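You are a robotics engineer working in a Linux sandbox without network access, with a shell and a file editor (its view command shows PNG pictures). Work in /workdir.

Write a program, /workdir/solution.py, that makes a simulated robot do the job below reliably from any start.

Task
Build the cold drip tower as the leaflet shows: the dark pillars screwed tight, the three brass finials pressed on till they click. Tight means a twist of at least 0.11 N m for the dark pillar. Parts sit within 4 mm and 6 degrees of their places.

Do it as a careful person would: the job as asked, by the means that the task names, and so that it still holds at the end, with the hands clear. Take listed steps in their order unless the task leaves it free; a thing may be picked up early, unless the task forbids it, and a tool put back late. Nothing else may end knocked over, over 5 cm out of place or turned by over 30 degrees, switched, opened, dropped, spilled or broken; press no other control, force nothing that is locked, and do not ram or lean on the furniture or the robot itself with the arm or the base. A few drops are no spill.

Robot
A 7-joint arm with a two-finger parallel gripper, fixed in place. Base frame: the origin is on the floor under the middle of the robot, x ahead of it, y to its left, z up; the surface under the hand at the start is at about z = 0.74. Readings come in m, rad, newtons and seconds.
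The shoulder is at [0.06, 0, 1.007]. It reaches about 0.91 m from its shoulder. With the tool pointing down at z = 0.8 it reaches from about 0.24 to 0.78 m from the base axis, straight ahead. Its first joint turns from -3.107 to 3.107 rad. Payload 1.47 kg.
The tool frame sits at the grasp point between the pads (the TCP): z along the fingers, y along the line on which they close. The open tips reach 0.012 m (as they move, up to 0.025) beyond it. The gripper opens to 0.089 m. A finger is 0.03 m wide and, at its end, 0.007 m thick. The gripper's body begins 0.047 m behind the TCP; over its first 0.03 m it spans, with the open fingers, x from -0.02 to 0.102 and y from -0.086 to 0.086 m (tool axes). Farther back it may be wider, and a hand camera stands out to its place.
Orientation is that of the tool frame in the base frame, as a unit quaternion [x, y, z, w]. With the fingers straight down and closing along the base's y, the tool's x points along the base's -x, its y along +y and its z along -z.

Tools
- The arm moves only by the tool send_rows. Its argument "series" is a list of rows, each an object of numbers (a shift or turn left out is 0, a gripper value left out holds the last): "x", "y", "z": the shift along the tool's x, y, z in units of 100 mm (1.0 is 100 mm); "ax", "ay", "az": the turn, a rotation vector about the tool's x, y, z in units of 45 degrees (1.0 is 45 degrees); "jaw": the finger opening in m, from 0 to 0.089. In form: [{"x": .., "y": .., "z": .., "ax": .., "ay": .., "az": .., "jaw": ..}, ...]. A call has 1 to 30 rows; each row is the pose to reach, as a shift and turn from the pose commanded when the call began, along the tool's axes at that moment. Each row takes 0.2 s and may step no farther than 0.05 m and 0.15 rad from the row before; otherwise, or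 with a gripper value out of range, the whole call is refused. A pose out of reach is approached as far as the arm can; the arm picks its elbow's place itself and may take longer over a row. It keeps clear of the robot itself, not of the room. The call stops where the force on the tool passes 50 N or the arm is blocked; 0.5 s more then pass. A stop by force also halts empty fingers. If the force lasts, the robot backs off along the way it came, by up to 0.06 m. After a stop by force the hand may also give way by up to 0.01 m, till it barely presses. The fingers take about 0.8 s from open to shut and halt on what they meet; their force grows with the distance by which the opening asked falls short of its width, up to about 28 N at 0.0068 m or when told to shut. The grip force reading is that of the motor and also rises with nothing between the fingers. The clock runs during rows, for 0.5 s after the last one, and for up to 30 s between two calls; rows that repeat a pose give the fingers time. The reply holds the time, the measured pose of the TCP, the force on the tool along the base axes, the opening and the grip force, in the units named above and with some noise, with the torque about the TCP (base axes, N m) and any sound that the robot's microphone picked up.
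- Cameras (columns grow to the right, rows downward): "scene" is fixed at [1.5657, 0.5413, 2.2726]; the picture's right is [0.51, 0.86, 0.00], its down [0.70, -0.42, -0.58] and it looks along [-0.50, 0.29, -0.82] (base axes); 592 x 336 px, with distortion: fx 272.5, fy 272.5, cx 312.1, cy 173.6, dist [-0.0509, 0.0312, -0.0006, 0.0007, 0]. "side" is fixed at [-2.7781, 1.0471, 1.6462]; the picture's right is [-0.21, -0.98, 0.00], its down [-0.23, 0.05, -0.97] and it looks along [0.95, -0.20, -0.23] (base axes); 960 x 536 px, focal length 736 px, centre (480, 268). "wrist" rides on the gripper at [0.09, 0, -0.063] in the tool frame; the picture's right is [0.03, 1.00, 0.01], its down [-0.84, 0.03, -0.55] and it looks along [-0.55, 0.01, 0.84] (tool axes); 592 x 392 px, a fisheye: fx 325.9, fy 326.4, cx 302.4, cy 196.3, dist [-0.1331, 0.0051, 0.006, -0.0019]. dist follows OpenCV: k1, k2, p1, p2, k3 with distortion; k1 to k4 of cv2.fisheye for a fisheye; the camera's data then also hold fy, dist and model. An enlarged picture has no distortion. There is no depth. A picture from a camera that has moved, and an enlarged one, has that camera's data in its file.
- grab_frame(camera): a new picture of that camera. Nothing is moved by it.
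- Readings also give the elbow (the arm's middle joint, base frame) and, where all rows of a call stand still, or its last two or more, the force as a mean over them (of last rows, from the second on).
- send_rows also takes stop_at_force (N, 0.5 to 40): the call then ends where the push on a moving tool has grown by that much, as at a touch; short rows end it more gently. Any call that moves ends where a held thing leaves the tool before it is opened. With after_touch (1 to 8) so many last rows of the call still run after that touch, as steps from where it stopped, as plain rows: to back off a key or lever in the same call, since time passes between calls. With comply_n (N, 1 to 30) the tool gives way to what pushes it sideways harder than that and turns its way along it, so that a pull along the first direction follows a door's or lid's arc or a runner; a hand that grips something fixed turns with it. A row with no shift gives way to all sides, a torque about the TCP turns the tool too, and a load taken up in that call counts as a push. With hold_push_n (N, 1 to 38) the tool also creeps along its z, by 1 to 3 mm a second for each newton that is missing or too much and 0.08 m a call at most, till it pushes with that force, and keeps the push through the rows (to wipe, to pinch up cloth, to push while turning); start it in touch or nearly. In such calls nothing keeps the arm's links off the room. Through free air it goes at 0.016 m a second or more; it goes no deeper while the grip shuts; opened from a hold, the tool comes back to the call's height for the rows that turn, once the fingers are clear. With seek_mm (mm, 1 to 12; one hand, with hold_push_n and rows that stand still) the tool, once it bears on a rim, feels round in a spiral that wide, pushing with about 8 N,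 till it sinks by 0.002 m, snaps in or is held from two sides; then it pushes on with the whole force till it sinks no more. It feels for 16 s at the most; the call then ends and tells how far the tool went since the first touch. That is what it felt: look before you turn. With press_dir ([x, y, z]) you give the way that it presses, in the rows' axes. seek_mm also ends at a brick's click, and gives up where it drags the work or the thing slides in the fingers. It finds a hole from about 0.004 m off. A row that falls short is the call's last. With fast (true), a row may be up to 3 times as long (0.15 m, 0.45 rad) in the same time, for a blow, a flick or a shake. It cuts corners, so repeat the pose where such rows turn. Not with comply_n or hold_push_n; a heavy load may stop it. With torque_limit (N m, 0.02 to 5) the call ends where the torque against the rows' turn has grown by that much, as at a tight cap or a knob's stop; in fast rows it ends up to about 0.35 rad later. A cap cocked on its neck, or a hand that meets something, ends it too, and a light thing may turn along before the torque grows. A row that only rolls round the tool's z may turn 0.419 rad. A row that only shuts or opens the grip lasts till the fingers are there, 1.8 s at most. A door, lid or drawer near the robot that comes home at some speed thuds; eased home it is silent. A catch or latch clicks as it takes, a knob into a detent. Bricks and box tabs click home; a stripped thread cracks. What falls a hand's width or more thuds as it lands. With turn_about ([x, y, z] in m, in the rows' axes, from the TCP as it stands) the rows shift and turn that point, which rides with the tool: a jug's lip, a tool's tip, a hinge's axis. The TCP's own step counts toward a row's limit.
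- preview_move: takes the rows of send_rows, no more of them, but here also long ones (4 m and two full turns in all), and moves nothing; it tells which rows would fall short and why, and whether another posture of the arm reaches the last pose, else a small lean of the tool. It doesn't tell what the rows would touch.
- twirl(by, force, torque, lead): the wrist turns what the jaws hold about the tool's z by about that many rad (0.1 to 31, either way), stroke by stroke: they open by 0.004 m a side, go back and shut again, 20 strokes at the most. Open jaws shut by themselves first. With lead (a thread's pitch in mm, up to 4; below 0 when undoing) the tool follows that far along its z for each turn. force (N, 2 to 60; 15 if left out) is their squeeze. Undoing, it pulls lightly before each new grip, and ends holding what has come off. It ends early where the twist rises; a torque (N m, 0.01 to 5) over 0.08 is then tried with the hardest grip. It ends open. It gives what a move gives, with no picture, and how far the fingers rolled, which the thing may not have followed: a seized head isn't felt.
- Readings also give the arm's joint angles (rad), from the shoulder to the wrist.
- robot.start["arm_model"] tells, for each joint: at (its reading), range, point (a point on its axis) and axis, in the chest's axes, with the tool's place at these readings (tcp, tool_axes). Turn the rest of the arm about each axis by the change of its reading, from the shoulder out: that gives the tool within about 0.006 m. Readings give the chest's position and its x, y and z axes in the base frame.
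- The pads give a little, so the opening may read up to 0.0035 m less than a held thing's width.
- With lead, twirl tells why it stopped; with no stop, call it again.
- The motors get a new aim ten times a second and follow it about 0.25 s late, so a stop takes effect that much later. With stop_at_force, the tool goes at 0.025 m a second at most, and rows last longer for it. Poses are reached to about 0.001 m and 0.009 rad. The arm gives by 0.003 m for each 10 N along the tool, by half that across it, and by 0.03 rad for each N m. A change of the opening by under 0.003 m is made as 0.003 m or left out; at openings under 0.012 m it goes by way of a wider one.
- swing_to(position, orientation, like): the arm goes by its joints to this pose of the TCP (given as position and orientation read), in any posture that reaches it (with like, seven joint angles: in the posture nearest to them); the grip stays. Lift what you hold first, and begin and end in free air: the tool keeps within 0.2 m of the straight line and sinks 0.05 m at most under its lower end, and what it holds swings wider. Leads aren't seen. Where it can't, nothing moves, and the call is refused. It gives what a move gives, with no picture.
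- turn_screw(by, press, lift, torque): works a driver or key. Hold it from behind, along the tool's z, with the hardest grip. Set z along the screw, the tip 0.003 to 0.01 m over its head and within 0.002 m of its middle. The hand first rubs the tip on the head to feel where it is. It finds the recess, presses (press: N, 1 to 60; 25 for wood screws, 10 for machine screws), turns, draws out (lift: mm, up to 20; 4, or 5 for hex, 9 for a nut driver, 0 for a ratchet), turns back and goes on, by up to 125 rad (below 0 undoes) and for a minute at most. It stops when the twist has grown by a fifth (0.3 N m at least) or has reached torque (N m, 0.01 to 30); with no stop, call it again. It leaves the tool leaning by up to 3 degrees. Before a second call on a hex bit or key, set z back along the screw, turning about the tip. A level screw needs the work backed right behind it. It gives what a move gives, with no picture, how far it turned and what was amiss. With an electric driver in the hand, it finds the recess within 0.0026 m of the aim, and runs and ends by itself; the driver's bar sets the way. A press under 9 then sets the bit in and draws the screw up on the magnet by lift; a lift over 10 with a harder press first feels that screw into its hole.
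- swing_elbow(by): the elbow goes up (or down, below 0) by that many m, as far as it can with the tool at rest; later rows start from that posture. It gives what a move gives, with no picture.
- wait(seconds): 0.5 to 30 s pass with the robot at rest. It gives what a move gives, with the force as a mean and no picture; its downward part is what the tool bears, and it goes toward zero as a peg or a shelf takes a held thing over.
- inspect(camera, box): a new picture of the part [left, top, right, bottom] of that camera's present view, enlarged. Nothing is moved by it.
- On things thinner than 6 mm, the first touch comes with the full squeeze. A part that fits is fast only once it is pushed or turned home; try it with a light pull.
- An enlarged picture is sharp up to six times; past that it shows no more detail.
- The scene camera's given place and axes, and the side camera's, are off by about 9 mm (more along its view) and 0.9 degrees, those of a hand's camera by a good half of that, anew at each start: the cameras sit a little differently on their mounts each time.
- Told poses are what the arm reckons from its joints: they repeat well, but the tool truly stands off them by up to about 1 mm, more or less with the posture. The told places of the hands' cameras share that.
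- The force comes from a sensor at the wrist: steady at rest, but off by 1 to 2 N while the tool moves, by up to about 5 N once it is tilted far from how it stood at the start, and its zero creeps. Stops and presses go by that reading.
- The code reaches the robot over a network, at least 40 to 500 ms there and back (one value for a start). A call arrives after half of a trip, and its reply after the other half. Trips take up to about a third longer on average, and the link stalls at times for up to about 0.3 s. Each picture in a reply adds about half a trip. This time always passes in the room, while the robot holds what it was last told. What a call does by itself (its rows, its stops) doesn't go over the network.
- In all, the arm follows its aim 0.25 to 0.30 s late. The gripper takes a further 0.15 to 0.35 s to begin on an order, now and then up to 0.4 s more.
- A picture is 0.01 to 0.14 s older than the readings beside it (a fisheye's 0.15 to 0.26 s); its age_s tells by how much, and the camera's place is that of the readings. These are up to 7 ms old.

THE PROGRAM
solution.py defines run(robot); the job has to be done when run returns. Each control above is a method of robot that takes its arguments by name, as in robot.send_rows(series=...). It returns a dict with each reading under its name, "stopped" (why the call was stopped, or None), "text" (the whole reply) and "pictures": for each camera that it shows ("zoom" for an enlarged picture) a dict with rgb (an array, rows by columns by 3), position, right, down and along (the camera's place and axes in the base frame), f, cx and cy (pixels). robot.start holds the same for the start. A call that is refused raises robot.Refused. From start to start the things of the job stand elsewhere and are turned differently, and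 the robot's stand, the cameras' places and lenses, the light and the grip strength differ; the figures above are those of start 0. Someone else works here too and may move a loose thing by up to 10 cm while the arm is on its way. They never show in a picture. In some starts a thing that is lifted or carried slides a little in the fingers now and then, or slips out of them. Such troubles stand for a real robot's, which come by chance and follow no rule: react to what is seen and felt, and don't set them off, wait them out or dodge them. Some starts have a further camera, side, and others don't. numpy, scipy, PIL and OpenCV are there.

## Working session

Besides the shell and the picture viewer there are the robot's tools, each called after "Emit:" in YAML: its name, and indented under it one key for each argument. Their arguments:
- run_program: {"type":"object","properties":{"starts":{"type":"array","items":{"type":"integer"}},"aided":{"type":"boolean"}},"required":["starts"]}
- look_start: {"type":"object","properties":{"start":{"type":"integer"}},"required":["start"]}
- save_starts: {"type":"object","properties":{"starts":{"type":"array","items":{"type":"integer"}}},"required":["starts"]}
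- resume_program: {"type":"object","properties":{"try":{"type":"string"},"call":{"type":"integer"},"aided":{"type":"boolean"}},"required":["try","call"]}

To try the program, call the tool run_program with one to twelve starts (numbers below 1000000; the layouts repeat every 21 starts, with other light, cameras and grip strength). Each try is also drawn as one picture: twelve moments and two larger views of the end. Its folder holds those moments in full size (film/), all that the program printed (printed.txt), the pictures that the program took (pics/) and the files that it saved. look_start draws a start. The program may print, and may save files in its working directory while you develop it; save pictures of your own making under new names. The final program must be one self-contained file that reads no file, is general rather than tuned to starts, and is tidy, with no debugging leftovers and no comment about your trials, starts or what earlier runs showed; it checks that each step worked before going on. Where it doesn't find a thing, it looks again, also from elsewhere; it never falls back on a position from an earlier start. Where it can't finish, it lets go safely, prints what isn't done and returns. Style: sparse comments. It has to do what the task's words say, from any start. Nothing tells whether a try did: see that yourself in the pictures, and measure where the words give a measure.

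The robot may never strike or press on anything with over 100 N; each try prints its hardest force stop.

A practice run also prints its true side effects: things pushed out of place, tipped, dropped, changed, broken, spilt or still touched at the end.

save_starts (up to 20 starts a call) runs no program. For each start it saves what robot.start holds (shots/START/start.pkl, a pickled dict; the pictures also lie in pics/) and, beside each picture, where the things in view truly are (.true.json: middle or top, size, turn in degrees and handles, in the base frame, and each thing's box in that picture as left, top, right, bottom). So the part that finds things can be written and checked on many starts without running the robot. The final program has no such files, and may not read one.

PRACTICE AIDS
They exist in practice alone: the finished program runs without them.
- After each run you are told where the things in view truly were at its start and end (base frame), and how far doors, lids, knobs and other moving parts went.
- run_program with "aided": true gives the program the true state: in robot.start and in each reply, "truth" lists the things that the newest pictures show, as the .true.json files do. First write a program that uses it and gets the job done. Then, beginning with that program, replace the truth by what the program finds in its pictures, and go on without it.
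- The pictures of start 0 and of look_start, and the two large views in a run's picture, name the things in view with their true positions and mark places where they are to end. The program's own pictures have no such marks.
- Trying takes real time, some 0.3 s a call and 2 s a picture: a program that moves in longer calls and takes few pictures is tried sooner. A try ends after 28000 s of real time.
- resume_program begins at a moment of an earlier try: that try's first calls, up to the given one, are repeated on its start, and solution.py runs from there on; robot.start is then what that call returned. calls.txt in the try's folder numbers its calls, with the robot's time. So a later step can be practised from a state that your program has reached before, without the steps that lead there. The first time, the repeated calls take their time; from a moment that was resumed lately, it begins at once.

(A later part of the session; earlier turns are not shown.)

```bash
cd /workdir && cat src/40_hand.py
```

```text
# ---------------------------------------------------------------- moving

MARGIN = 15 * MM
SLIDE = 25 * MM                # room under a carried part, should it slide in the fingers
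CRUISE = 0.11                  # the height over the table that longer ways keep to


class Room:
    """All that the hand has to keep clear of."""

    def __init__(self):
        self.table = 0.74
        self.fixtures = []
        self.homes = []            # the parts as they were first seen
        self.loose = []
        self.tower = []

    @property
    def plate(self):
        """The topmost of the base and the shelves in the tower."""
        return [part for part in self.tower if part.kind.holes][-1]

    def move_tower(self, plate):
        before = self.plate.foot, self.plate.axes
        for part in self.tower:
            part.update(part.seen_from(before).carried((plate.foot, plate.axes)))

    def cylinders(self, without=None):
        parts = [part.cylinders() for part in self.loose + self.tower if part is not without]
        return np.vstack([post(np.zeros(3), self.table, 2)] + self.fixtures + parts)


class Hand:
    def __init__(self, robot, room):
        self.robot, self.room, self.arm = robot, room, Arm(robot.start)
        self.held = None           # the part in the fingers, in the tool frame
        self.clamp = 0.0           # the opening at which they closed on it
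        self.sounds = ""
        self.note(robot.start)

    def note(self, reading):
        self.reading = reading
        self.pose = np.array(reading["position"]), Rotation.from_quat(reading["orientation"]).as_matrix()
        self.aim = self.pose
        self.opening = reading["grip_width"]
        self.joints = np.array(reading["joint angles"])
        self.sounds += " ".join(line for line in reading["text"].splitlines() if line.startswith("heard"))
        if self.held and self.opening < self.clamp - 5 * MM:
            raise Trouble(f"the {self.held.kind.name} slipped from the fingers")

    @property
    def load(self):
        return [self.held.carried(self.pose)] if self.held else []

    @property
    def snapped(self):
        return "snap" in self.sounds or "click" in self.sounds

    def rows(self, poses):
        (origin, axes), spin, rows = self.aim, np.zeros(3), []
        for place, tool in poses:
            short = turn_of(axes.T @ tool)
            spin = min((short, short - 2 * np.pi * unit(short + 1e-12)), key=lambda option: norm(option - spin))
            step = np.r_[(place - origin) @ axes / 0.1, spin / (np.pi / 4)]
            rows.append(dict(zip(("x", "y", "z", "ax", "ay", "az"), step.tolist())))
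        return rows

    def follow(self, poses, jaw=None, **options):
        """Goes through the poses, a row each; tells whether it got to the end."""
        for first in range(0, len(poses), 30):
            batch = poses[first:first + 30]
            rows = self.rows(batch)
            if jaw is not None:
                rows[0]["jaw"] = float(np.clip(jaw, 0, OPEN))
            self.note(self.robot.send_rows(series=rows, **options))
            if self.reading["stopped"] or "hold_push_n" in options:
                return False
            self.aim = batch[-1]
        return True

    def line(self, goal, step=0.03, **options):
        return self.follow(between(self.aim, goal, step) + [goal], **options)

    def feel(self, shift, force=4, step=4 * MM):
        """Shifts gently; tells whether it touched something on the way."""
        start, way = self.aim, unit(shift)
        touched = not self.line(shifted(start, shift), step, stop_at_force=force)
        if touched:
            self.aim = shifted(start, (self.pose[0] - start[0]) @ way * way)
        return touched

    def settle(self, goal, point=np.zeros(3)):
        """Goes to the goal and trims the pose until this point of the tool frame is in place."""
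        if not self.line(goal, 5 * MM, stop_at_force=5):
            raise Trouble("the hand met something in its way")
        for gain in (0.8, 0.6, 0.5):
            error = goal[0] + goal[1] @ point - self.pose[0] - self.pose[1] @ point
            skew = turn_of(goal[1] @ self.pose[1].T)
            if norm(error[:2]) < 0.5 * MM and abs(error[2]) < 1.2 * MM and norm(skew) < 0.008:
                break
            axes = turn(gain * skew * (norm(skew) > 0.005)) @ self.aim[1]
            self.line((self.aim[0] + gain * error + (self.aim[1] - axes) @ point, axes))

    def grip(self, opening):
        self.follow([self.aim] * 2, jaw=opening)

    def balls(self, opening=None):
        """The hand and what it holds, with the fingers both as they are and at this opening."""
        balls = [hand_balls(width) for width in (self.opening, opening) if width is not None]
        return np.vstack(balls + [self.held.balls()] if self.held else balls)

    def posture(self, pose, cylinders, seed=None):
        joints = self.arm.solve(pose, seed)
        fine = joints is not None and self.arm.comfortable(joints) and clearance(self.arm.balls(joints), cylinders) > MARGIN
        return joints if fine else None

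    def fits(self, pose, opening=None):
        cylinders = self.room.cylinders()
        return clearance(carried(self.balls(opening), pose), cylinders) > MARGIN and self.posture(pose, cylinders) is not None

    def approaches(self, pose, balls, cylinders):
        """Postures in free air from which the hand comes straight down to this pose."""
        tightest = min(clearance(carried(balls, pose), cylinders) - MM, 3 * MM)
        joints = None
        for rise in np.arange(0, 0.4, 0.02):
            raised = shifted(pose, rise * UP)
            gap = clearance(carried(balls, raised), cylinders)
            joints = self.posture(raised, cylinders, joints)
            if joints is None or gap < tightest:
                return
            if gap > MARGIN:
                yield joints

    def free(self, joints, balls, cylinders):
        pose = self.arm.pose(joints)
        return clearance(np.vstack([carried(balls, pose), self.arm.balls(joints)]), cylinders) > 0.9 * MARGIN

    def route(self, goal, balls, floor, slide):
        """Postures of the shortest clear way of this form: straight up, by the joints above the floor, straight down."""
        arm, cylinders, vias = self.arm, self.room.cylinders(), []
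        ends = list(self.approaches(goal, balls, cylinders))[::2]
        starts = [arm.solve(shifted(self.aim, rise * UP), self.joints) for rise in np.arange(0, 0.4, 0.03)]
        for pose, (reach, height) in itertools.product((self.aim, goal), ((0.6, 0.35), (0.3, 0.35), (0.48, 0.48), (0.38, 0.56))):
            azimuth = arm.azimuth(pose[0])
            for axes in pose[1], tool_axes(azimuth + np.clip(arm.attitude(pose)[0], -2.5, 2.5)):
                vias.append(self.posture((arm.place(azimuth, reach, self.room.table + height), axes), cylinders))
        cylinders[0, 6] += floor
        cylinders[:, 2] += slide
        starts, ends, vias = ([joints for joints in postures if joints is not None and self.free(joints, balls, cylinders)]
                              for postures in (starts, ends, vias))
        nodes, reached = ends + vias + starts, set()
        places = [arm.pose(joints)[0] for joints in nodes]
        queue = [(norm(places[k] - self.aim[0]), [k]) for k in range(len(ends + vias), len(nodes))]
        while queue:
            cost, way = heapq.heappop(queue)
            here = way[-1]
            swing = arm.swing(nodes[way[-2]], nodes[here], 0.02) if len(way) > 1 and here not in reached else []
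            if here in reached or not all(self.free(joints, balls, cylinders) for joints in swing):
                continue
            if here < len(ends):
                return [nodes[k] for k in way]
            reached.add(here)
            for k in range(len(ends + vias)):
                length = norm(places[k] - places[here]) + 0.1 * np.abs(nodes[k] - nodes[here]).max() + 0.05
                heapq.heappush(queue, (cost + length + (k < len(ends)) * norm(places[k] - goal[0]), way + [k]))
        return None

    def lowest(self, place, axes, balls, cylinders):
        """The lowest pose over this place at which the hand can carry a part."""
        pose = at_height(place, self.room.table + 0.7), axes
        while (gap := clearance(carried(balls, pose), cylinders)) > MARGIN:
            pose = shifted(pose, -max(gap - MARGIN, 5 * MM) * UP)
        return shifted(pose, (SLIDE + MARGIN - gap) * UP)

    def low_way(self, goal, roll, step=0.02):
        """The cost and poses of a way that keeps the held part close over the table, where a fall does least harm."""
        arm, cylinders, balls, (origin, axes) = self.arm, self.room.cylinders(), self.balls(), self.aim
        chord = at_height(goal[0] - origin, 0)
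        count, aside = int(norm(chord) / step) + 1, step * unit(np.cross(chord, UP))
        cells = list(itertools.product(range(-3, count + 1), range(-2, 8)))
        places = origin + cells @ np.array([chord / count, aside * np.sign(aside @ (origin - arm.shoulder))])
        angles = arm.azimuth(places) - arm.azimuth(origin) + roll * np.clip(1.3 * np.array(cells)[:, 0] / count, 0, 1)
        poses = [self.lowest(place, turn(angle * UP) @ axes, balls, cylinders) for place, angle in zip(places, angles)]
        rises = np.array([9 if self.posture(pose, cylinders) is None else max(pose[0][2] - origin[2], -0.02) for pose in poses])
        lengths = cdist(places, places)
        risks = (lengths + np.abs(rises - rises[:, None])) * (np.maximum(rises, rises[:, None]) + 0.05)
        costs, onward = dijkstra(risks * (lengths < 1.5 * step), indices=cells.index((count, 0)), return_predecessors=True)
        way = [cells.index((0, 0))]
        while onward[way[-1]] >= 0:
            way.append(onward[way[-1]])
        rises = ndimage.grey_closing(ndimage.maximum_filter1d(rises[way], 3), 5)
        rises = rises[:np.flatnonzero(rises < rises[len(way) // 3:].min() + 0.03)[-1] + 1]
        poses = [(places[k] + rise * UP, poses[k][1]) for k, rise in zip(way, rises)]
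        return (costs[way[0]], poses) if all(self.posture(pose, cylinders) is not None for pose in poses) else (np.inf, [])

    def swing(self, end):
        """Goes by the joints, in stretches short enough to stay near the straight line."""
        stages = np.linspace(self.joints, end, int(np.abs(end - self.joints)[:6].max()) + 2)
        for before, joints in zip(stages, stages[1:]):
            position, axes = self.arm.pose(joints)
            try:
                self.note(self.robot.swing_to(position=position.tolist(), like=joints.tolist(),
                                              orientation=Rotation.from_matrix(axes).as_quat().tolist()))
            except self.robot.Refused:
                self.follow([self.arm.pose(posture) for posture in self.arm.swing(before, joints, 0.025)])
            if self.reading["stopped"]:
                return False
            self.aim = position, axes
        return True

    def travel(self, goal, opening=None):
        """Goes to the goal through free air, gently with a part; the fingers take their opening once they are clear."""
        arm, balls, step = self.arm, self.balls(opening), 0.025 if self.held else 0.04
        distance = norm((goal[0] - self.aim[0])[:2])
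        if self.held and distance > 0.15:
            rolls = arm.attitude(goal)[0] - arm.attitude(self.aim)[0], 0
            low = min((self.low_way(goal, roll) for roll in rolls), key=lambda way: way[0])[1]
            if low and self.follow([pose for leg in zip([self.aim] + low, low + low[-1:]) for pose in between(*leg, 0.03)]):
                distance = 0
        ways = (self.route(goal, balls, floor, slide) for slide in ((SLIDE, 0) if self.held else (0,))
                for floor in ((CRUISE, 0) if distance > 0.05 else (0,)))
        way = next(filter(None, ways), None)
        if not way:
            raise Trouble("there is no clear way for the hand")
        up, down = between(self.aim, arm.pose(way[0]), step), between(arm.pose(way[-1]), goal, step)
        if self.held:
            legs = [[arm.pose(joints) for joints in arm.swing(start, end, step)] for start, end in zip(way, way[1:])]
            arrived = self.follow([pose for leg in [up, *legs, down] for pose in leg + leg[-1:]])
        else:
            arrived = self.is_at(up[-1]) or self.follow(up)
            if opening is not None and abs(self.opening - opening) > 3 * MM:
                self.grip(opening)
            arrived = arrived and all(map(self.swing, way[1:])) and (self.is_at(goal) or self.follow(down))
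        if not arrived or not self.is_at(goal):
            raise Trouble(f"the hand was held up: {self.reading['stopped'] or 'the arm falls short'}")

    def is_at(self, pose):
        return norm(self.pose[0] - pose[0]) < 5 * MM and norm(turn_of(pose[1].T @ self.pose[1])) < 0.03
```

```bash
cd /workdir && cat src/50_eye.py
```

```text
# ---------------------------------------------------------------- finding things

class Eye:
    def __init__(self, hand):
        self.hand, self.robot, self.room, self.arm = hand, hand.robot, hand.room, hand.arm
        self.mount = np.zeros(6)
        self.neutral = 0.0         # the warmth of the table's colour
        self.stations = []         # poses over the table, each with what was first seen from there
        self.rejected = []         # guesses that proved wrong
        picture, (origin, axes) = self.robot.start["pictures"]["wrist"], hand.pose
        on_tool = {name: np.array(picture[name]) @ axes for name in ("right", "down", "along")}
        self.lens = View({**picture, **on_tool, "position": (picture["position"] - origin) @ axes}, self.mount)

    def view(self, picture):
        view, finger = View(picture, self.mount), finger_balls(self.hand.opening)
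        for side in (-1, 1):
            view.hide(self.hand.pose[0] + (finger_corners(self.hand.opening) * [1, side, 1]) @ self.hand.pose[1].T)
            for ball in carried(finger[-3:] * [1, side, 1, 1], self.hand.pose):
                view.hide(ball[:3] + ball[3] * spokes(12, unit(view.origin - ball[:3])))
        return view

    def frame(self):
        return self.view(self.robot.grab_frame(camera="wrist")["pictures"]["wrist"])

    def zoom(self, parts, margin=0.02):
        balls = np.vstack([part.seen_from(self.hand.pose).balls() for part in parts])
        balls = balls[self.lens.facing(balls[:, :3])]
        if not len(balls):
            return self.frame()
        pixels = self.lens.project(balls[:, :3])
        spread = ((balls[:, 3] + margin) / self.lens.pixel_size(balls[:, :3]))[:, None]
        rows, columns = self.lens.clear.shape
        limits = np.array([[0.15 * columns, 0], [0.85 * columns, rows]])
        low, high = np.clip([(pixels - spread).min(0), (pixels + spread).max(0)], *limits)
        middle = np.clip((low + high) / 2, limits[0] + 60, limits[1] - 60)
        box = np.r_[np.minimum(low, middle - 60), np.maximum(high, middle + 60)]
        return self.view(self.robot.inspect(camera="wrist", box=box.tolist())["pictures"]["zoom"])

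    def viewpoint(self, point, distance, roll=0.0, lean=0.0, aside=0.0):
        axes = tool_axes(self.arm.azimuth(point) + roll, lean)
        return point - axes @ (self.lens.origin + self.lens.axes @ unit(np.array([aside, -0.2, 1])) * distance), axes

    def go(self, pose):
        """Tries to bring the open hand to this viewpoint."""
        if not self.hand.fits(pose, OPEN):
            return False
        self.hand.travel(pose, OPEN)
        return True

    def sweep(self, azimuths, radius, height):
        """Frames of the table at this distance from the shoulder, taken from above."""
        pitch = angle_between(self.lens.axes[:, 2], UP) + 0.05 + np.arctan2(min(radius - 0.52, 0), height)
        if abs(self.arm.azimuth(self.hand.pose[0]) - azimuths[-1]) < abs(azimuths[-1] - azimuths[0]) / 2:
            azimuths = azimuths[::-1]
        views = []
        for azimuth in azimuths:
            axes = tool_axes(azimuth, pitch)
            camera = self.arm.place(azimuth, max(radius, 0.52), self.room.table + height)
            if self.go((camera - axes @ self.lens.origin, axes)):
                views.append(self.frame())
                self.stations.append((self.hand.aim, views[-1]))
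        return views

    def survey(self):
        """Finds the base, sets the camera right by it, and takes stock of the kit."""
        room = self.room
        room.fixtures, room.loose, self.stations = [post(room.table * UP, 0.3, 2)], [], []
        for azimuths in (np.arange(-70, 111, 20), np.arange(-160, 161, 16)):
            views = self.sweep(np.radians(azimuths), 0.52, 0.48)
            base = self.find_base(views)
            if base:
                break
        else:
            raise Trouble("the base is not to be seen")
        room.fixtures = [post(room.table * UP, 0.19, 2)] + leaflet_cylinders(stereo_points(views), room.table)
        sights = self.sight_inserts(base, [(0.42, 0, 0.4, 0), (0.36, 0, 0.2, 0.35), (0.36, 0, 0.2, -0.35),
                                           (0.35, 1.5, 0.5, 0), (0.36, 2.1, 0, 0), (0.35, -1.5, 0.5, 0)])
        base = self.calibrate(base, sights)
        views += self.sweep(self.arm.azimuth(base.foot) + np.radians(np.arange(-45, 66, 22)), 0.6, 0.45)
        self.take_stock(views)
        points = stereo_points(views)
        room.fixtures = leaflet_cylinders(points, room.table)
        room.fixtures += self.clutter(points)
        sights += self.sight_inserts(base, [(0.24, -2.1, 0, 0), (0.22, -1, 0.2, 0), (0.21, 0, 0, 0),
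                                            (0.22, 1, 0.2, 0), (0.24, 2.1, 0, 0)])
        self.calibrate(base, sights)
        room.homes = [copy.copy(part) for part in room.loose]

    def find_base(self, views):
        self.neutral = np.percentile([view.warmth[150:300, 200:400] for view in views], 25)
        shifts = disc(0.8, 5 * MM)
        guesses = [Part(BASE, size * MM, at_height(self.arm.shoulder, self.room.table)) for size in (0.91, 0.97, 1.03, 1.09)]
        found = search(guesses, views, shifts[norm(shifts) > 0.25], 8 * MM, self.neutral)
        return found[0] if found and found[0].score > 0.4 else None

    def sight_inserts(self, base, viewpoints):
        """Views of the base, each with the arm's joints and the pixels of the three inserts."""
        sights = []
        for viewpoint in viewpoints:
            if not self.go(self.viewpoint(base.top, *viewpoint)):
                continue
            views = [self.zoom([base], 0.012)]
            guesses = [Part(BASE, base.size * scale, base.foot) for scale in np.arange(0.92, 1.09, 0.02)]
            seen = search(guesses, views, disc(0.026, 2 * MM), 3 * MM)[0]
            seen = refine(seen, views, [5 * MM, 5 * MM, 0.01, 0.01, 0.01, 0], 3 * MM)
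            seen = refine(spin_to_holes(seen, views), views, [3 * MM, 3 * MM, 5 * MM, 0.01, 0.01, 0.03])
            if seen.score > 0.6:
                inserts = [refine(Part(INSERT, seen.size, place, seen.axes), views, [MM, MM, 0, 0, 0, 0], MM).foot
                           for place in seen.pillar_places(28)]
                sights.append((views[0], self.hand.joints, views[0].project(np.array(inserts)), seen))
        return sights

    def calibrate(self, base, sights):
        """Solves for the camera's mount, the base's place and the kit's scale, allowing for joint errors."""
        if len(sights) < 3:
            raise Trouble("the base is not seen well enough")

        def misses(state):
            inserts, errors = state[6:9] + state[9] * heading(state[10] + THIRDS), []
            for view, joints, pixels, _ in sights:
                view.remount(state[:6])
                (told, _, told_axes), (true, _, true_axes) = self.arm.forward(joints), self.arm.forward(joints + state[11:])
                skew = true_axes @ told_axes.T
                view.origin, view.axes = true[-1] + skew @ (view.origin - told[-1]), skew @ view.axes
                error = min((np.roll(pixels, k, 0) - view.project(inserts) for k in range(3)), key=np.linalg.norm)
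                errors.append(error * view.pixel_size(state[6:9]))
            return np.r_[np.ravel(errors) / (0.15 * MM), state[:6] / 0.008, state[11:] / 0.0012]

        spin = bearing(sights[0][3].axes[:, 0])
        state = np.r_[self.mount, base.at(28), PITCH_RADIUS * base.size, spin, np.zeros(7)]
        state = least_squares(misses, state, x_scale=0.01).x
        if np.std(misses(state)) > 4:
            raise Trouble("the views of the base do not agree")
        size = state[9] / PITCH_RADIUS
        base = Part(BASE, size, state[6:9] - 28 * size * UP, turn(state[10] * UP))
        for part in self.room.loose:
            part.size, part.foot = size, part.foot + (base.foot[2] - self.room.table) * UP
        self.mount, self.room.table, self.room.tower = state[:6], base.foot[2], [base]
        for view in [self.lens] + [view for _, view in self.stations]:
            view.remount(self.mount)
        return base

    def clutter(self, points):
        """Posts for whatever stands on the table besides the parts."""
        room, known = self.room, self.room.cylinders()
        points = np.array([point for point in points
                           if point[2] < room.table + 0.3 and clearance(np.r_[point, 0], known) > 0.035])
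        posts = [post(at_height(point, room.table), point[2] - room.table + 0.01, 0.015)
                 for point in points if (norm(points - point) < 0.025).sum() > 3]
        for part in room.loose:
            if part.kind in (DARK, PALE, CUP) and not part.lying:
                posts.append(post(at_height(part.foot, room.table), 20 * part.size, 0.045))
            if part.kind is CUP and not part.lying:
                posts.append(post(at_height(part.foot, room.table), 57 * part.size, 27 * part.size))
        return posts

    def resting_ways(self, kind, height, lying):
        """The part as it may rest this high over the table, with its middle over the origin."""
        size = self.room.tower[0].size
        part = Part(kind, size, (self.room.table + height * size) * UP)
        axes = np.sin(kind.on_side) * spokes(16) + np.cos(kind.on_side) * UP
        return [part.pointed(part.at(kind.radius - 0.4), axis) for axis in axes] if lying else [part]

    def places(self, middle, radius, step=3 * MM):
        places = at_height(middle, 0) + disc(radius, step)
        reach = self.arm.reach(places)
        aside = wrap(self.arm.azimuth(places) - self.arm.azimuth(self.room.tower[0].foot))
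        return places[(reach > 0.17) & (reach < 0.92) & (np.abs(aside) < 1.45)]

    def take_stock(self, views):
        room = self.room
        for kind in KIT:
            board = [part.foot for part in room.loose if part.kind is DARK and kind in (CUP, PALE)]
            places = self.places(np.median(board, 0), 0.22) if board else self.places(room.tower[0].foot, 0.72)
            found = self.candidates(self.resting_ways(kind, kind.rest, kind is FINIAL), views, places, kind.count + 4)
            room.loose += [part for part in found[:kind.count] if part.score > (0.2 if board else 0.3)]

    def candidates(self, guesses, views, places, count):
        """The likeliest parts at these places that are none of the known ones, the best first."""
        kind, found = guesses[0].kind, []
        places = places[self.unoccupied(guesses[0], places)]
        if kind is FINIAL:
            views = [view.silhouettes(at_height(view.origin, self.room.table), self.neutral) for view in views]
        for part in search(guesses, views, places, 4 * MM, self.neutral, count):
            part = refine(part, nearest(views, part.middle), self.slack(part), 3 * MM)
            tint = tint_scores(part[None], views, self.neutral)[0]
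            part.score = edge_scores(part[None], views, 2 * MM)[0] * min(1, tint / 0.7)
            if kind in (DARK, PALE) and (shade(part, nearest(views, part.middle)) < -0.3) != (kind is DARK):
                part.score *= 0.7
            found.append(part)
        return sorted(found, key=lambda part: -part.score)

    def strays(self, lost, views, places):
        """Poses that the part may have where the views show most new edges."""
        room, found = self.room, []
        spots, total = places + (room.table + 0.7 * lost.radius) * UP, 0
        for view in views:
            edges = view.edge_field(1)
            blur = 0.35 * lost.kind.height * lost.size / view.pixel_size(at_height(view.origin, room.table))
            edges = cv2.GaussianBlur(np.dstack([norm(edges[..., :2]), view.clear]), (0, 0), blur)
            total += lookup(edges, view.project(spots[None]))[0] * (unit(spots - view.origin) @ view.axes[:, 2:] > 0.7)
        novelty = total[:, 0] / (total[:, 1] + 0.5) / (0.3 + norm((spots - lost.middle)[:, :2]))
        for _ in range(6):
            spot = spots[novelty.argmax()]
            novelty[norm(spots - spot) < 0.03 + 0.4 * lost.kind.height * lost.size] = 0
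            found += hunt(lost, nearest(views, spot), at_height(spot, room.table), 0.04, 1)
        return found

    def seek(self, lost):
        """Looks for a part that is not where it was, first about that place and then all over the table."""
        room, kind, views, changes = self.room, lost.kind, [], []
        stations = sorted((station for station in self.stations if self.hand.fits(station[0], OPEN)),
                          key=lambda station: norm((station[1].origin - lost.middle)[:2]))
        for batch, radius in ((stations[:5], 0.25), (stations[5:], 1.2)):
            for pose, earlier in sorted(batch, key=lambda station: self.arm.azimuth(station[0][0])):
                self.go(pose)
                views.append(self.frame().without(room.tower[1:]))
                changes.append(views[-1].since(earlier, room.table))
            guesses = self.strays(lost, changes, self.places(lost.middle, radius, 0.01))
            for way in {(kind.rest, False), (0, kind is FINIAL)}:
                guesses += self.candidates(self.resting_ways(kind, *way), views, self.places(lost.middle, radius), 4)
            for guess in guesses:
                guess.score *= (not self.is_other(guess, lost)) * 0.7 ** self.rejections(guess)
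            guesses = [guess for guess in sorted(guesses, key=lambda guess: -guess.score)[:4] if guess.score > 0.25]
            if norm((lost.middle - room.plate.foot)[:2]) < 0.15:
                guesses += [lost.resting(spot, UP) for spot in room.plate.top + 0.05 * spokes(3)]
            tried = []
            for guess in guesses:
                if all(norm(guess.middle - other.middle) > 0.015 for other in tried):
                    if seen := self.examine(guess):
                        return room.loose.insert(0, seen)
                    tried.append(guess)
            self.rejected += tried

    def find(self, kind):
        """A loose part of this kind; when none is known, the table is searched from more and more places."""
        base = self.room.tower[0]
        for radius, height in ((0.42, 0.58), (0.66, 0.42), (None, None)):
            if part := next((part for part in self.room.loose if part.kind is kind), None):
                return part
            if radius:
                self.sweep(self.arm.azimuth(base.foot) + np.radians(np.arange(-60, 81, 20)), radius, height)
                self.seek(Part(kind, base.size, base.foot))
        raise Stuck(f"no {kind.name} is to be seen")

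    def rejections(self, part):
        return sum(other.kind is part.kind and norm(other.middle - part.middle) < 0.015 for other in self.rejected)

    def unoccupied(self, part, shifts):
        """For each shift, whether the part would be clear of the known parts there."""
        free = np.ones(len(shifts), bool)
        for other in self.room.loose + self.room.tower:
            near = np.flatnonzero(norm(part.middle + shifts - other.middle) < 0.2)
            balls = np.c_[part.middle + shifts[near], np.full(len(near), 0.65 * part.radius)]
            free[near] &= gaps(balls, other.cylinders()) > 0
        return free

    def is_other(self, seen, part):
        """Whether what was taken for the part is another one that is known."""
        inside = (clearance(np.r_[seen.middle, 2 * MM], other.cylinders()) < 0 for other in self.room.loose if other is not part)
        return any(inside) or any(norm(other.middle - seen.middle) < 0.012 for other in self.room.tower)

    @staticmethod
    def slack(part):
        """How far a loose part may be off its resting way."""
        if part.kind is SHELF:
            return [5 * MM, 5 * MM, 5 * MM, 0.1, 0.1, 0.03]
        return [4 * MM, 4 * MM, 0.1 * MM, 0.002, 0.002, 0.2 * part.lying]

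    def confirm(self, part):
        """Looks closely at a loose part below the hand; gives it as it is seen, or None."""
        views, guesses, fits = [self.zoom([part], 0.025)], [part], []
        if part.kind is FINIAL:
            views = [views[0].silhouettes(part.middle, np.percentile(views[0].warmth, 30))]
            guesses = [part.nudged(np.r_[0, 0, 0, angle * UP]) for angle in np.arange(24) * np.pi / 12]
        for guess in [part] + search(guesses, views, disc(0.022, MM), 1.5 * MM):
            if part.kind is SHELF:
                guess = spin_to_holes(refine(guess, views, self.slack(part), 6 * MM), views)
            fits.append(refine(guess, views, self.slack(part)))
        seen = max(fits, key=lambda fit: fit.score)
        sure = seen.score > (0.8 if part.kind is FINIAL else 0.6)
        return seen if sure and not self.is_other(seen, part) else None

    def examine(self, part):
        """Looks at a part from all round; gives it as it lies, any way up, or None."""
        room, views, fits = self.room, [], []
        for roll in (-2.3, -0.8, 0.8, 2.3):
            poses = (self.viewpoint(part.middle, far, roll, lean) for far in (0.27, 0.34, 0.42) for lean in (-0.1, 0.2, 0.5, -0.4))
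            if any(map(self.go, poses)):
                view = self.zoom([part], 0.03 + 0.3 * part.kind.height * part.size)
                views.append(view.without([other for other in room.tower if other.top[2] > part.middle[2] + 0.03
                                           and norm(other.top - view.origin) < norm(part.middle - view.origin)]))
        if len(views) < 2:
            return None
        choices = [views]
        if part.kind is FINIAL:
            choices.append([view.silhouettes(part.middle, np.percentile(view.warmth, 30)) for view in views])
        for views in choices:
            guesses = hunt(part, views, at_height(part.middle, max(part.bottom - 0.012, room.table)), 0.04, 2)
            for guess in guesses[:1]:
                guesses += hunt(part, views, at_height(guess.middle, max(guess.bottom, room.table) - 3 * MM), 0.014, 2)
            for guess in guesses:
                seen = refine(spin_to_holes(guess, views) if part.kind is SHELF else guess, views, [3 * MM] * 3 + [0.1] * 3)
                if seen.bottom > room.table - 0.2 * seen.radius - 3 * MM and not self.is_other(seen, part):
                    fits.append(seen.placed(seen.foot, score=(guess.score + seen.score) / 2))
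        seen = max(fits, key=lambda fit: fit.score - 0.01 * fit.tilt, default=None)
        return seen if seen and seen.score > (0.5 if part.kind in GLASS else 0.65) else None

    def measure(self, part, tilt=0.0005):
        """Looks closely at a part of the tower; gives it as it is seen about its place, or None."""
        covers = [other for other in self.room.tower if other.foot[2] > part.foot[2] + 5 * MM and other.top[2] > part.top[2]]
        views = [self.zoom([part], 0.01).without(covers + self.hand.load)]
        slack = [3 * MM, 3 * MM] + ([MM, tilt, tilt, 0.05] if part.kind.holes else [0, tilt, tilt, 0])
        guesses = [part] + search([part], views, disc(0.012, MM), 1.5 * MM)
        fits = [refine(guess, views, slack) for guess in guesses]
        seen = fits[1] if fits[1].score > fits[0].score + 0.1 else fits[0]
        seen.foot[2] = part.foot[2]
        return seen if seen.score > 0.5 else None

    def track(self):
        """Sets the whole tower right by its topmost plate; tells whether that is seen."""
        if seen := self.measure(self.room.plate):
            self.room.move_tower(seen)
        return bool(seen)

    def check_tower(self):
        """Looks down at the tower, which may have been shifted or turned."""
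        plate = self.room.plate
        if not any(self.go(self.viewpoint(plate.top, far, 0, lean)) for far in (0.3, 0.36, 0.44) for lean in (0, 0.3, 0.6)):
            raise Trouble("the tower cannot be looked at")
        views = [self.frame().without(self.hand.load)]
        seen = search([plate], views, disc(0.14, 2 * MM), 3 * MM)[0]
        seen = refine(seen, views, [3 * MM, 3 * MM, 0, 0, 0, 0], 3 * MM)
        pillars = [part for part in self.room.tower if part.kind in (DARK, PALE)]
        if pillars:
            angles = np.radians(np.arange(-180, 180))
            turns = turn(angles[:, None] * UP)
            fits = [edge_scores(part.placed(seen.foot + turns @ (part.foot - plate.foot)), views, 2 * MM) for part in pillars]
            seen.axes = turns[np.argmax(np.mean(fits, 0) - 0.03 * np.abs(angles))] @ plate.axes
        if seen.score > 0.45:
            self.room.move_tower(seen if pillars else spin_to_holes(seen, views))
        self.track()

    def measure_held(self):
        """Sees how the part sits in the fingers, where it may have slid or swung."""
        hand = self.hand
        part, axes = hand.held.carried(hand.pose), hand.pose[1]
        views = [self.zoom([part], 0.012)]
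        slack = [MM, 0.5 * MM, MM, 0.004, 0.02, 0.03 * (part.kind is SHELF)]
        seen = refine(part, views, slack, frame=axes)
        if seen.score < 0.75:
            pivot = hand.pose[0] + (fingertip(hand.opening) - 8 * MM) * axes[:, 2]
            swings = [turn(angle * axes[:, 1]) for angle in np.arange(-0.3, 0.31, 0.03)]
            swung = [part.placed(pivot + swing @ (part.foot - pivot), swing @ part.axes) for swing in swings]
            slides = [MM * (down * -UP + across * np.cross(UP, axes[:, 1])) for down in range(-4, 56) for across in range(-2, 3)]
            other = refine(search(swung, views, np.array(slides), 1.5 * MM)[0], views, slack, frame=axes)
            seen = other if other.score > seen.score + 0.12 else seen
        if seen.score > 0.45:
            hand.held = seen.seen_from(hand.pose)
```

```bash
cd /workdir && cat src/60_build.py
```

```text
# ---------------------------------------------------------------- building

SPINS = np.arange(36) * np.pi / 18
LEANS = (0, 0.15, -0.15, 0.3, -0.3, 0.45, -0.45, 0.6, 0.8, 1.0, 1.25)
TIGHT = 0.15


@dataclass(eq=False)
class Seat:
    """Where a part belongs: on these parts of the tower, with its foot at this height of the first."""
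    kind: Kind
    on: list
    height: float
    hole: int = None

    def target(self):
        first = self.on[0]
        if self.hole is not None:
            return Part(self.kind, first.size, first.pillar_places(self.height)[self.hole])
        studs = np.array([part.top for part in self.on])
        middle = studs.mean(0)
        spin = np.angle(np.exp(3j * bearing(studs - middle)).sum()) / 3
        return Part(self.kind, first.size, at_height(middle, first.at(self.height)[2]), turn(spin * UP))

    def holds(self, part):
        off = part.middle - self.target().middle
        return norm(off[:2]) < 3.5 * MM and abs(off[2]) < (3 + self.kind.proud) * MM and part.tilt < 0.08


def pose_for(part, held, spin=0.0):
    """The pose of the tool that has the held part where this one is."""
    axes = part.axes @ turn(spin * UP) @ held.axes.T
    return part.foot - axes @ held.foot, axes


def level_spins(part, held):
    """The spins about the part's axis at which the fingers close on a level line."""
    if not part.lying:
        return SPINS
    return bearing(np.cross(part.axis, UP) @ part.axes) - bearing(held.axes[1]) + np.array([0, np.pi])


def grips(part):
    """Ways to hold the part as it lies, the best first: their costs, the part in the tool frame, and its width."""
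    shelf, found = part.kind is SHELF, []
    tilts = (part.tilt, -part.tilt) if part.lying and not shelf else (np.pi * round(part.tilt / np.pi),)
    points = np.array([(x, 0, -depth) for x in np.arange(-12.5, 13, 2.5) * (not shelf) for depth in range(4, 15)]) * MM
    corners = np.array([-EX, EX]) * 15 * MM - points[:, None]
    for (rank, (width, height, floor)), lean, tilt in itertools.product(enumerate(part.kind.holds), LEANS, tilts):
        width, pitch = width * part.size, wrap(lean + tilt)
        axes = tool_axes(0.0, pitch).T
        past_floor = (floor - height) * part.size - (corners @ axes[:, 2]).min(1)
        past_bottom = part.bottom + 1.5 * MM - part.at(height)[2] - (corners @ tool_axes(0.0, lean)[2]).min(1)
        excess = np.maximum(np.maximum(past_floor, past_bottom), 0)
        flaws = (0.03 * points[:, 2] + 0.04 * np.abs(points[:, 0]) + 0.3 * excess) / MM
        cost = 0.8 * rank + 3 * abs(lean) + 0.3 * (lean < 0) + 2 * max(-pitch - 0.45, 0) + 0.3 * flaws.min()
        for side in (-1, 1) if shelf else (0,):
            point = points[flaws.argmin()] + [0, side * (part.radius - width / 2), fingertip(width)]
            found.append((cost, part.placed(point - height * part.size * axes[:, 2], axes), width))
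    return sorted(found, key=lambda grip: grip[0])


class Builder:
    def __init__(self, robot):
        self.robot, self.room = robot, Room()
        self.hand = Hand(robot, self.room)
        self.eye = Eye(self.hand)
        self.origin = None         # the held part as it lay
        self.missing = None        # a part that is no longer where it was
        self.goal = self.hand.aim  # the pose that the hand last made for
        self.failed = []           # the goals at which the present step went wrong
        self.rolled = 0.0          # how far the present pillar is screwed in

    def best_pose(self, part, held, width, spins, rise):
        """The cost and pose of the tool that suit best to hold the part in its place, or None."""
        hand, others, options = self.hand, self.room.cylinders(without=part), []
        opened = hand_balls(width + 0.014 * (width > 0))
        balls, poses = np.vstack([opened, hand_balls(width)]), [pose_for(part, held, spin) for spin in spins]
        leans = np.array([angle_between(pose[1][:, 2], -UP) for pose in poses])
        for pose, lean in zip(poses, leans - leans.min()):
            if clearance(carried(balls, pose), others) > -MM:
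                room = np.array([clearance(carried(balls, shifted(pose, lift * UP)), others[1:]) for lift in (0, 0.015)])
                doubt = sum(np.exp(-norm(place - pose[0]) / 0.02) * (axes[:, 1] @ pose[1][:, 1]) ** 8 for place, axes in self.failed)
                options.append((0.15 * hand.arm.attitude(pose)[0] ** 2 + np.exp(-room / (6 * MM)).sum() + 3 * lean + doubt, pose))
        for cost, pose in sorted(options, key=lambda option: option[0]):
            passing = np.vstack([carried(opened, shifted(pose, lift * UP)) for lift in np.arange(0, 0.15, 0.01)])
            hindered = clearance(passing, others) < -MM or part.kind is not SHELF and clearance(passing, part.cylinders()) < -2 * MM
            approaches = hand.approaches(shifted(pose, rise * UP), np.vstack([balls, held.balls()]), others)
            if not hindered and hand.posture(pose, others) is not None and next(approaches, None) is not None:
                return cost, pose
        return None

    def seat_pose(self, target, held, width):
        spins = THIRDS if target.kind is SHELF else level_spins(target, held)
        return self.best_pose(target, held, width, spins, target.entry + 0.025)

    def plan_grip(self, part, target=None):
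        """The best pose of the tool and width to take the part such that it can be brought to the target, or None."""
        least, best = np.inf, None
        for cost, held, width in grips(part):
            spins = SPINS if part.kind is SHELF else level_spins(part, held)
            taking = cost < least and self.best_pose(part, held, width, spins, 0.05)
            putting = taking and (self.seat_pose(target, part.seen_from(taking[1]), width) if target else taking)
            if putting and cost + taking[0] + putting[0] < least:
                least, best = cost + taking[0] + putting[0], (taking[1], width)
        return best

    def hover(self, pose, least, opening=None):
        """Goes to the lowest free pose at least so far above this one, or else as high as the arm reaches."""
        self.goal = pose
        for rise in np.r_[least + np.arange(0, 0.3, 0.01), np.arange(least, 0, -0.01)]:
            if self.hand.fits(shifted(pose, rise * UP), opening):
                return self.hand.travel(shifted(pose, rise * UP), opening)
        raise Trouble("there is no room for the hand")

    def look_down_on(self, part, pose):
        self.hover(pose, part.top[2] - pose[0][2] + (0.13 if part.kind is SHELF else 0.07), OPEN)

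    def locate(self, target):
        """Goes over a loose part for this target and sees just where it lies."""
        part = self.eye.find(target.kind)
        for _ in range(4):
            plan = self.plan_grip(part, target) or self.plan_grip(part)
            if plan:
                self.look_down_on(part, plan[0])
            confirmed = plan and self.eye.confirm(part)
            seen = confirmed or self.eye.examine(part)
            if not seen:
                self.disown(part)
                raise Trouble(f"there is no {part.kind.name} where one seemed to be")
            moved = norm(seen.foot - part.foot)
            part.update(seen)
            if moved < 6 * MM or not confirmed:
                break
        return part

    def disown(self, part):
        self.room.loose.remove(part)
        self.eye.rejected.append(part)
        self.missing = part

    def grasp(self, part, pose, width):
        """Closes the fingers on the part; gives the way back out."""
        hand, balls = self.hand, part.balls()
        above = part.axis if part.tilt < 0.3 or part.kind is SHELF else UP
        rise = ((balls[:, :3] - pose[0]) @ above + balls[:, 3]).max() + fingertip(width) + 7 * MM
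        self.hover(pose, np.clip(hand.aim[0][2] - pose[0][2], rise, rise + 0.12), width + 0.016)
        hand.settle(shifted(pose, rise * above))
        if hand.feel(-rise * above) and (hand.pose[0] - pose[0]) @ above > 2.5 * MM:
            raise Trouble(f"a finger met something on the way to the {part.kind.name}")
        hand.grip(0)
        if not -5 * MM < hand.opening - width < 2 * MM:
            hand.grip(max(width, hand.opening) + 0.016)
            raise Trouble(f"the fingers did not close on the {part.kind.name}")
        hand.clamp = hand.opening
        return above

    def pick(self, part, target):
        hand, direct = self.hand, self.plan_grip(part, target)
        plan = direct or self.plan_grip(part)
        if not plan:
            raise Trouble(f"the {part.kind.name} cannot be gripped where it is")
        above = self.grasp(part, *plan)
        hand.held, self.origin = part.seen_from(plan[0]), part
        self.room.loose.remove(part)
        if hand.feel(0.03 * above, 8, 5 * MM):
            hand.line(plan[0])
            self.room.loose.append(part)
            self.release()
            self.disown(part)
            raise Trouble(f"what looked like the {part.kind.name} does not come up")
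        if not direct:
            self.lay_down(self.better_place(target) or part)
            raise Trouble(f"the {part.kind.name} had to be laid anew")

    def better_place(self, target):
        """The held part as it can be laid on a free spot for another grip that brings it to the target, or None."""
        room, part = self.room, self.origin
        taken = np.vstack([room.cylinders()[1:]] + [home.cylinders() for home in room.homes if home.kind.rest])
        spots = np.array([at_height((a.middle + b.middle) / 2, room.table) for a, b in itertools.combinations(room.homes, 2)])
        free = gaps(np.c_[spots + 0.02 * UP, np.full(len(spots), max(part.radius, norm(part.top - part.middle)))], taken)
        merits = 8 * np.minimum(free, 0.05) - norm(spots - part.middle) - 2 * np.abs(self.hand.arm.reach(spots) - 0.48)
        axes = [UP] * (part.kind not in (DARK, PALE, CUP))
        axes += list(np.sin(part.kind.on_side) * spokes(8) + np.cos(part.kind.on_side) * UP) * (part.kind is not SHELF)
        for axis, index in itertools.product(axes, np.argsort(-merits)[:4]):
            laid = part.resting(spots[index], axis)
            if free[index] > 0.01 and self.seat_pose(laid, self.hand.held, self.hand.clamp) and self.plan_grip(laid, target):
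                return laid
        return None

    def lay_down(self, part):
        self.bring(part)
        self.lower(part)
        self.room.loose.insert(0, part.placed(part.foot, self.hand.load[0].axes))
        self.release()

    def bring(self, target):
        """Carries the held part over its place and sees how it sits in the fingers by now."""
        plan = self.seat_pose(target, self.hand.held, self.hand.clamp)
        if not plan:
            raise Trouble(f"the place of the {target.kind.name} is out of reach")
        self.hover(plan[1], target.entry + 0.04)
        self.eye.measure_held()

    def aligned(self, target):
        """The pose next to the present one that has the held part at the target."""
        now = self.hand.load[0]
        spin = bearing(turn_onto(now.axis, target.axis) @ now.axes[:, 0] @ target.axes)
        return pose_for(target, self.hand.held, spin - wrap(spin, THIRDS[1]) * (target.kind is SHELF))

    def lower(self, target):
        """Lowers the held part until it is felt to sit; where it lands on a rim, it is tried a little aside."""
        hand, entry, seated = self.hand, target.entry, target.kind.proud * target.size + 2 * MM
        for offset in np.vstack([np.zeros(3), 1.2 * MM * spokes(4), 2.4 * MM * spokes(7)]):
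            pose = self.aligned(target)
            hand.settle(shifted(pose, offset + (entry + 4 * MM) * UP), hand.held.foot)
            start = hand.aim
            for force in (4, 8, 14, 20):
                touched = hand.feel((pose[0][2] - hand.pose[0][2] - (5 + 0.4 * force) * MM) * UP, force, 2 * MM)
                short = hand.pose[0][2] - pose[0][2]
                if touched and (short < seated or force > 4 and short < min(seated + 3 * MM, entry - 3 * MM)):
                    return
                if short > entry - 2 * MM:
                    break
            hand.line(shifted(start, 0.01 * UP), 8 * MM)
            self.eye.measure_held()
            if not touched:
                break
        raise Trouble(f"the {target.kind.name} does not go into its place")

    def release(self):
        hand = self.hand
        hand.held = None
        hand.grip(max(hand.opening, hand.clamp + 0.012))
        hand.line(shifted(hand.aim, 0.02 * UP), 0.01)

    def put(self, seat):
        """Sets the held part into its seat and adds it to the tower; the fingers stay round it."""
        hand, eye, support = self.hand, self.eye, seat.on[0]
        self.bring(seat.target())
        if seat.kind is not SHELF and not eye.track() and not self.failed:
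            raise Trouble("the tower is not where it was")
        if support.kind in (TUBE, GLOBE) and (seen := eye.measure(support)) and norm(seen.foot - support.foot) < 3 * MM:
            support.update(seen)
        hand.sounds, self.rolled = "", 0.0
        self.lower(seat.target())
        self.add(hand.load[0], seat)
        hand.held = None

    def add(self, part, seat):
        foot = at_height(part.foot, seat.target().foot[2])
        self.room.tower.append(part.placed(foot, turn_onto(part.axis, UP) @ part.axes))

    def secure(self, seat):
        """Fastens the newest part of the tower as its kind needs, lets go, and checks it."""
        part = self.room.tower[-1]
        if part.kind is DARK:
            self.screw(part)
        self.release()
        if not (self.press(part) if part.kind is FINIAL else self.seen_seated(part, seat)):
            self.room.loose.insert(0, self.room.tower.pop())
            raise Trouble(f"the {part.kind.name} is not in its place")

    def seen_seated(self, part, seat):
        eye = self.eye
        self.look_down_on(part, self.hand.aim)
        for roll in (None, 1.2, -1.2):
            if roll is None or any(eye.go(eye.viewpoint(part.top, 0.22, roll, lean)) for lean in (0, 0.3, 0.6)):
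                if (seen := eye.measure(part)) and seat.holds(seen):
                    part.update(seen)
                    return True
        return False

    def screw(self, pillar):
        """Screws a dark pillar in, held from straight above; one that binds early is backed out again."""
        hand, (_, held, width) = self.hand, grips(pillar)[0]
        if abs(hand.opening - width) > 4 * MM or angle_between(hand.pose[1][:, 2], -UP) > 0.025:
            self.release()
            plan = self.best_pose(pillar, held, width, SPINS, 0.05)
            if not plan:
                raise Trouble("a dark pillar cannot be reached from above")
            self.grasp(pillar.placed(pillar.at(4)), shifted(plan[1], 4 * pillar.size * UP), width)
        for _ in range(3):
            hand.note(self.robot.twirl(by=22, force=15, torque=TIGHT, lead=1.25))
            self.rolled += abs(hand.reading["fingers rolled"])
            if "torque" in str(hand.reading["stopped"]):
                if self.rolled > 8:
                    return
                hand.note(self.robot.twirl(by=-self.rolled - 1, force=25, lead=-1.25))
                self.rolled = 0.0
        self.room.loose.insert(0, self.room.tower.pop())
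        raise Trouble("a dark pillar does not come tight")

    def press(self, finial):
        """Presses a finial home with the side of the shut fingers until it is heard to snap."""
        hand, axes = self.hand, tool_axes(0.0, np.pi / 2).T
        under = finial.placed(np.array([-15, 0, 12]) * MM - FINIAL.height * finial.size * axes[:, 2], axes)
        plan = self.best_pose(finial, under, 0, SPINS, 0.02)
        if not plan:
            raise Trouble("a finial cannot be reached to press it")
        self.hover(plan[1], 0.025, 0)
        hand.grip(0)
        hand.settle(shifted(plan[1], 8 * MM * UP))
        touched = hand.feel(-12 * MM * UP, step=2 * MM)
        for force in (12, 20, 28, 38, 38):
            if touched and not hand.snapped:
                hand.follow([hand.aim] * 6, hold_push_n=force, press_dir=(-UP @ hand.aim[1]).tolist())
        hand.line(shifted(hand.aim, 0.04 * UP), 8 * MM)
        hand.aim = hand.pose
        if touched and not hand.snapped:
            raise Trouble("a finial does not click")
        return touched

    def check_studs(self, seat):
        """Measures the pillars that are to carry a shelf, looking in between two of them."""
        eye, target = self.eye, seat.target()
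        roll = wrap(bearing(target.axes[:, 0]) + np.pi - self.hand.arm.azimuth(target.foot), THIRDS[1])
        if any(eye.go(eye.viewpoint(target.foot, 0.23, roll, lean)) for lean in (0, 0.2, 0.4)):
            for pillar in seat.on:
                seen = eye.measure(pillar, tilt=0.015 if pillar.kind is PALE else 0.002)
                if seen and seen.score > 0.7:
                    pillar.update(seen)

    def still_holding(self):
        hand = self.hand
        if hand.held:
            hand.clamp = 0
            hand.grip(0)
            hand.clamp = hand.opening
            if hand.opening < 4 * MM:
                self.missing, hand.held = hand.load[0], None
        return bool(hand.held)

    def recover(self, seat):
        """After a trouble: looks for what is missing, or else at the tower; a held part is laid down now and then."""
        if self.still_holding():
            self.eye.measure_held()
            if len(self.failed) % 3 == 0:
                self.lay_down(self.better_place(seat.target()) or self.origin)
        else:
            self.release()
        if self.missing:
            self.eye.seek(self.missing)
            self.missing = None
        self.eye.check_tower()

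    def fetch(self, seat):
        """Takes a part for the seat into the fingers, unless it is found sitting there."""
        if seat.kind is SHELF:
            self.check_studs(seat)
        part = self.locate(seat.target())
        if seat.holds(part) and part.kind is not DARK:
            self.room.loose.remove(part)
            self.add(part, seat)
        else:
            self.pick(part, seat.target())

    def install(self, seat):
        step, self.failed, self.hand.sounds = len(self.room.tower), [], ""
        while True:
            try:
                if self.failed:
                    self.recover(seat)
                if len(self.room.tower) == step and not self.hand.held:
                    self.fetch(seat)
                if self.hand.held:
                    self.put(seat)
                return self.secure(seat)
            except (Trouble, self.robot.Refused) as trouble:
                self.failed.append(self.goal)
                if len(self.failed) > 10:
                    del self.room.tower[step:]
                    raise Stuck(trouble) from trouble

    def seats(self):
        """The steps of the leaflet that are still to do."""
        def placed(kind):
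            return [part for part in self.room.tower if part.kind is kind]

        steps = [(DARK, placed(BASE), 18, hole) for hole in range(3)]
        steps += [(CARAFE, placed(BASE), 28), (SHELF, placed(DARK), 118),
                  (TUBE, placed(SHELF)[:1], -2), (BASKET, placed(TUBE), 25)]
        steps += [(PALE, placed(SHELF)[:1], 10, hole) for hole in range(3)] + [(SHELF, placed(PALE), 130)]
        steps += [(FINIAL, placed(SHELF)[1:], 10, hole) for hole in range(3)]
        steps += [(CUP, placed(SHELF)[1:], -24), (GLOBE, placed(CUP), 37), (COVER, placed(GLOBE), 93.5)]
        return [Seat(*step) for step in steps[len(self.room.tower[1:]):]]

    def build(self):
        for _ in range(3):
            with contextlib.suppress(Trouble):
                self.eye.survey()
                break
        else:
            raise Stuck("the base is not seen well enough")
        while seats := self.seats():
            self.install(seats[0])

    def stand_clear(self):
        """Sets down whatever is still held and takes the hand away."""
        hand, regardless = self.hand, contextlib.suppress(Trouble, self.robot.Refused)
        with regardless:
            if self.still_holding():
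                self.lay_down(self.origin)
        with regardless:
            if self.still_holding():
                hand.feel((self.room.table - hand.pose[0][2]) * UP)
                self.release()
        with regardless:
            azimuth = hand.arm.azimuth(hand.pose[0]) + 0.5
            self.hover((hand.arm.place(azimuth, 0.45, self.room.table), tool_axes(azimuth)), 0.45, OPEN)


def run(robot):
    builder = Builder(robot)
    try:
        builder.build()
        print("The tower is built.")
    except Stuck as reason:
        print(f"Stopped: {reason}. Not done: {', '.join(seat.kind.name for seat in builder.seats())}.")
    builder.stand_clear()
```

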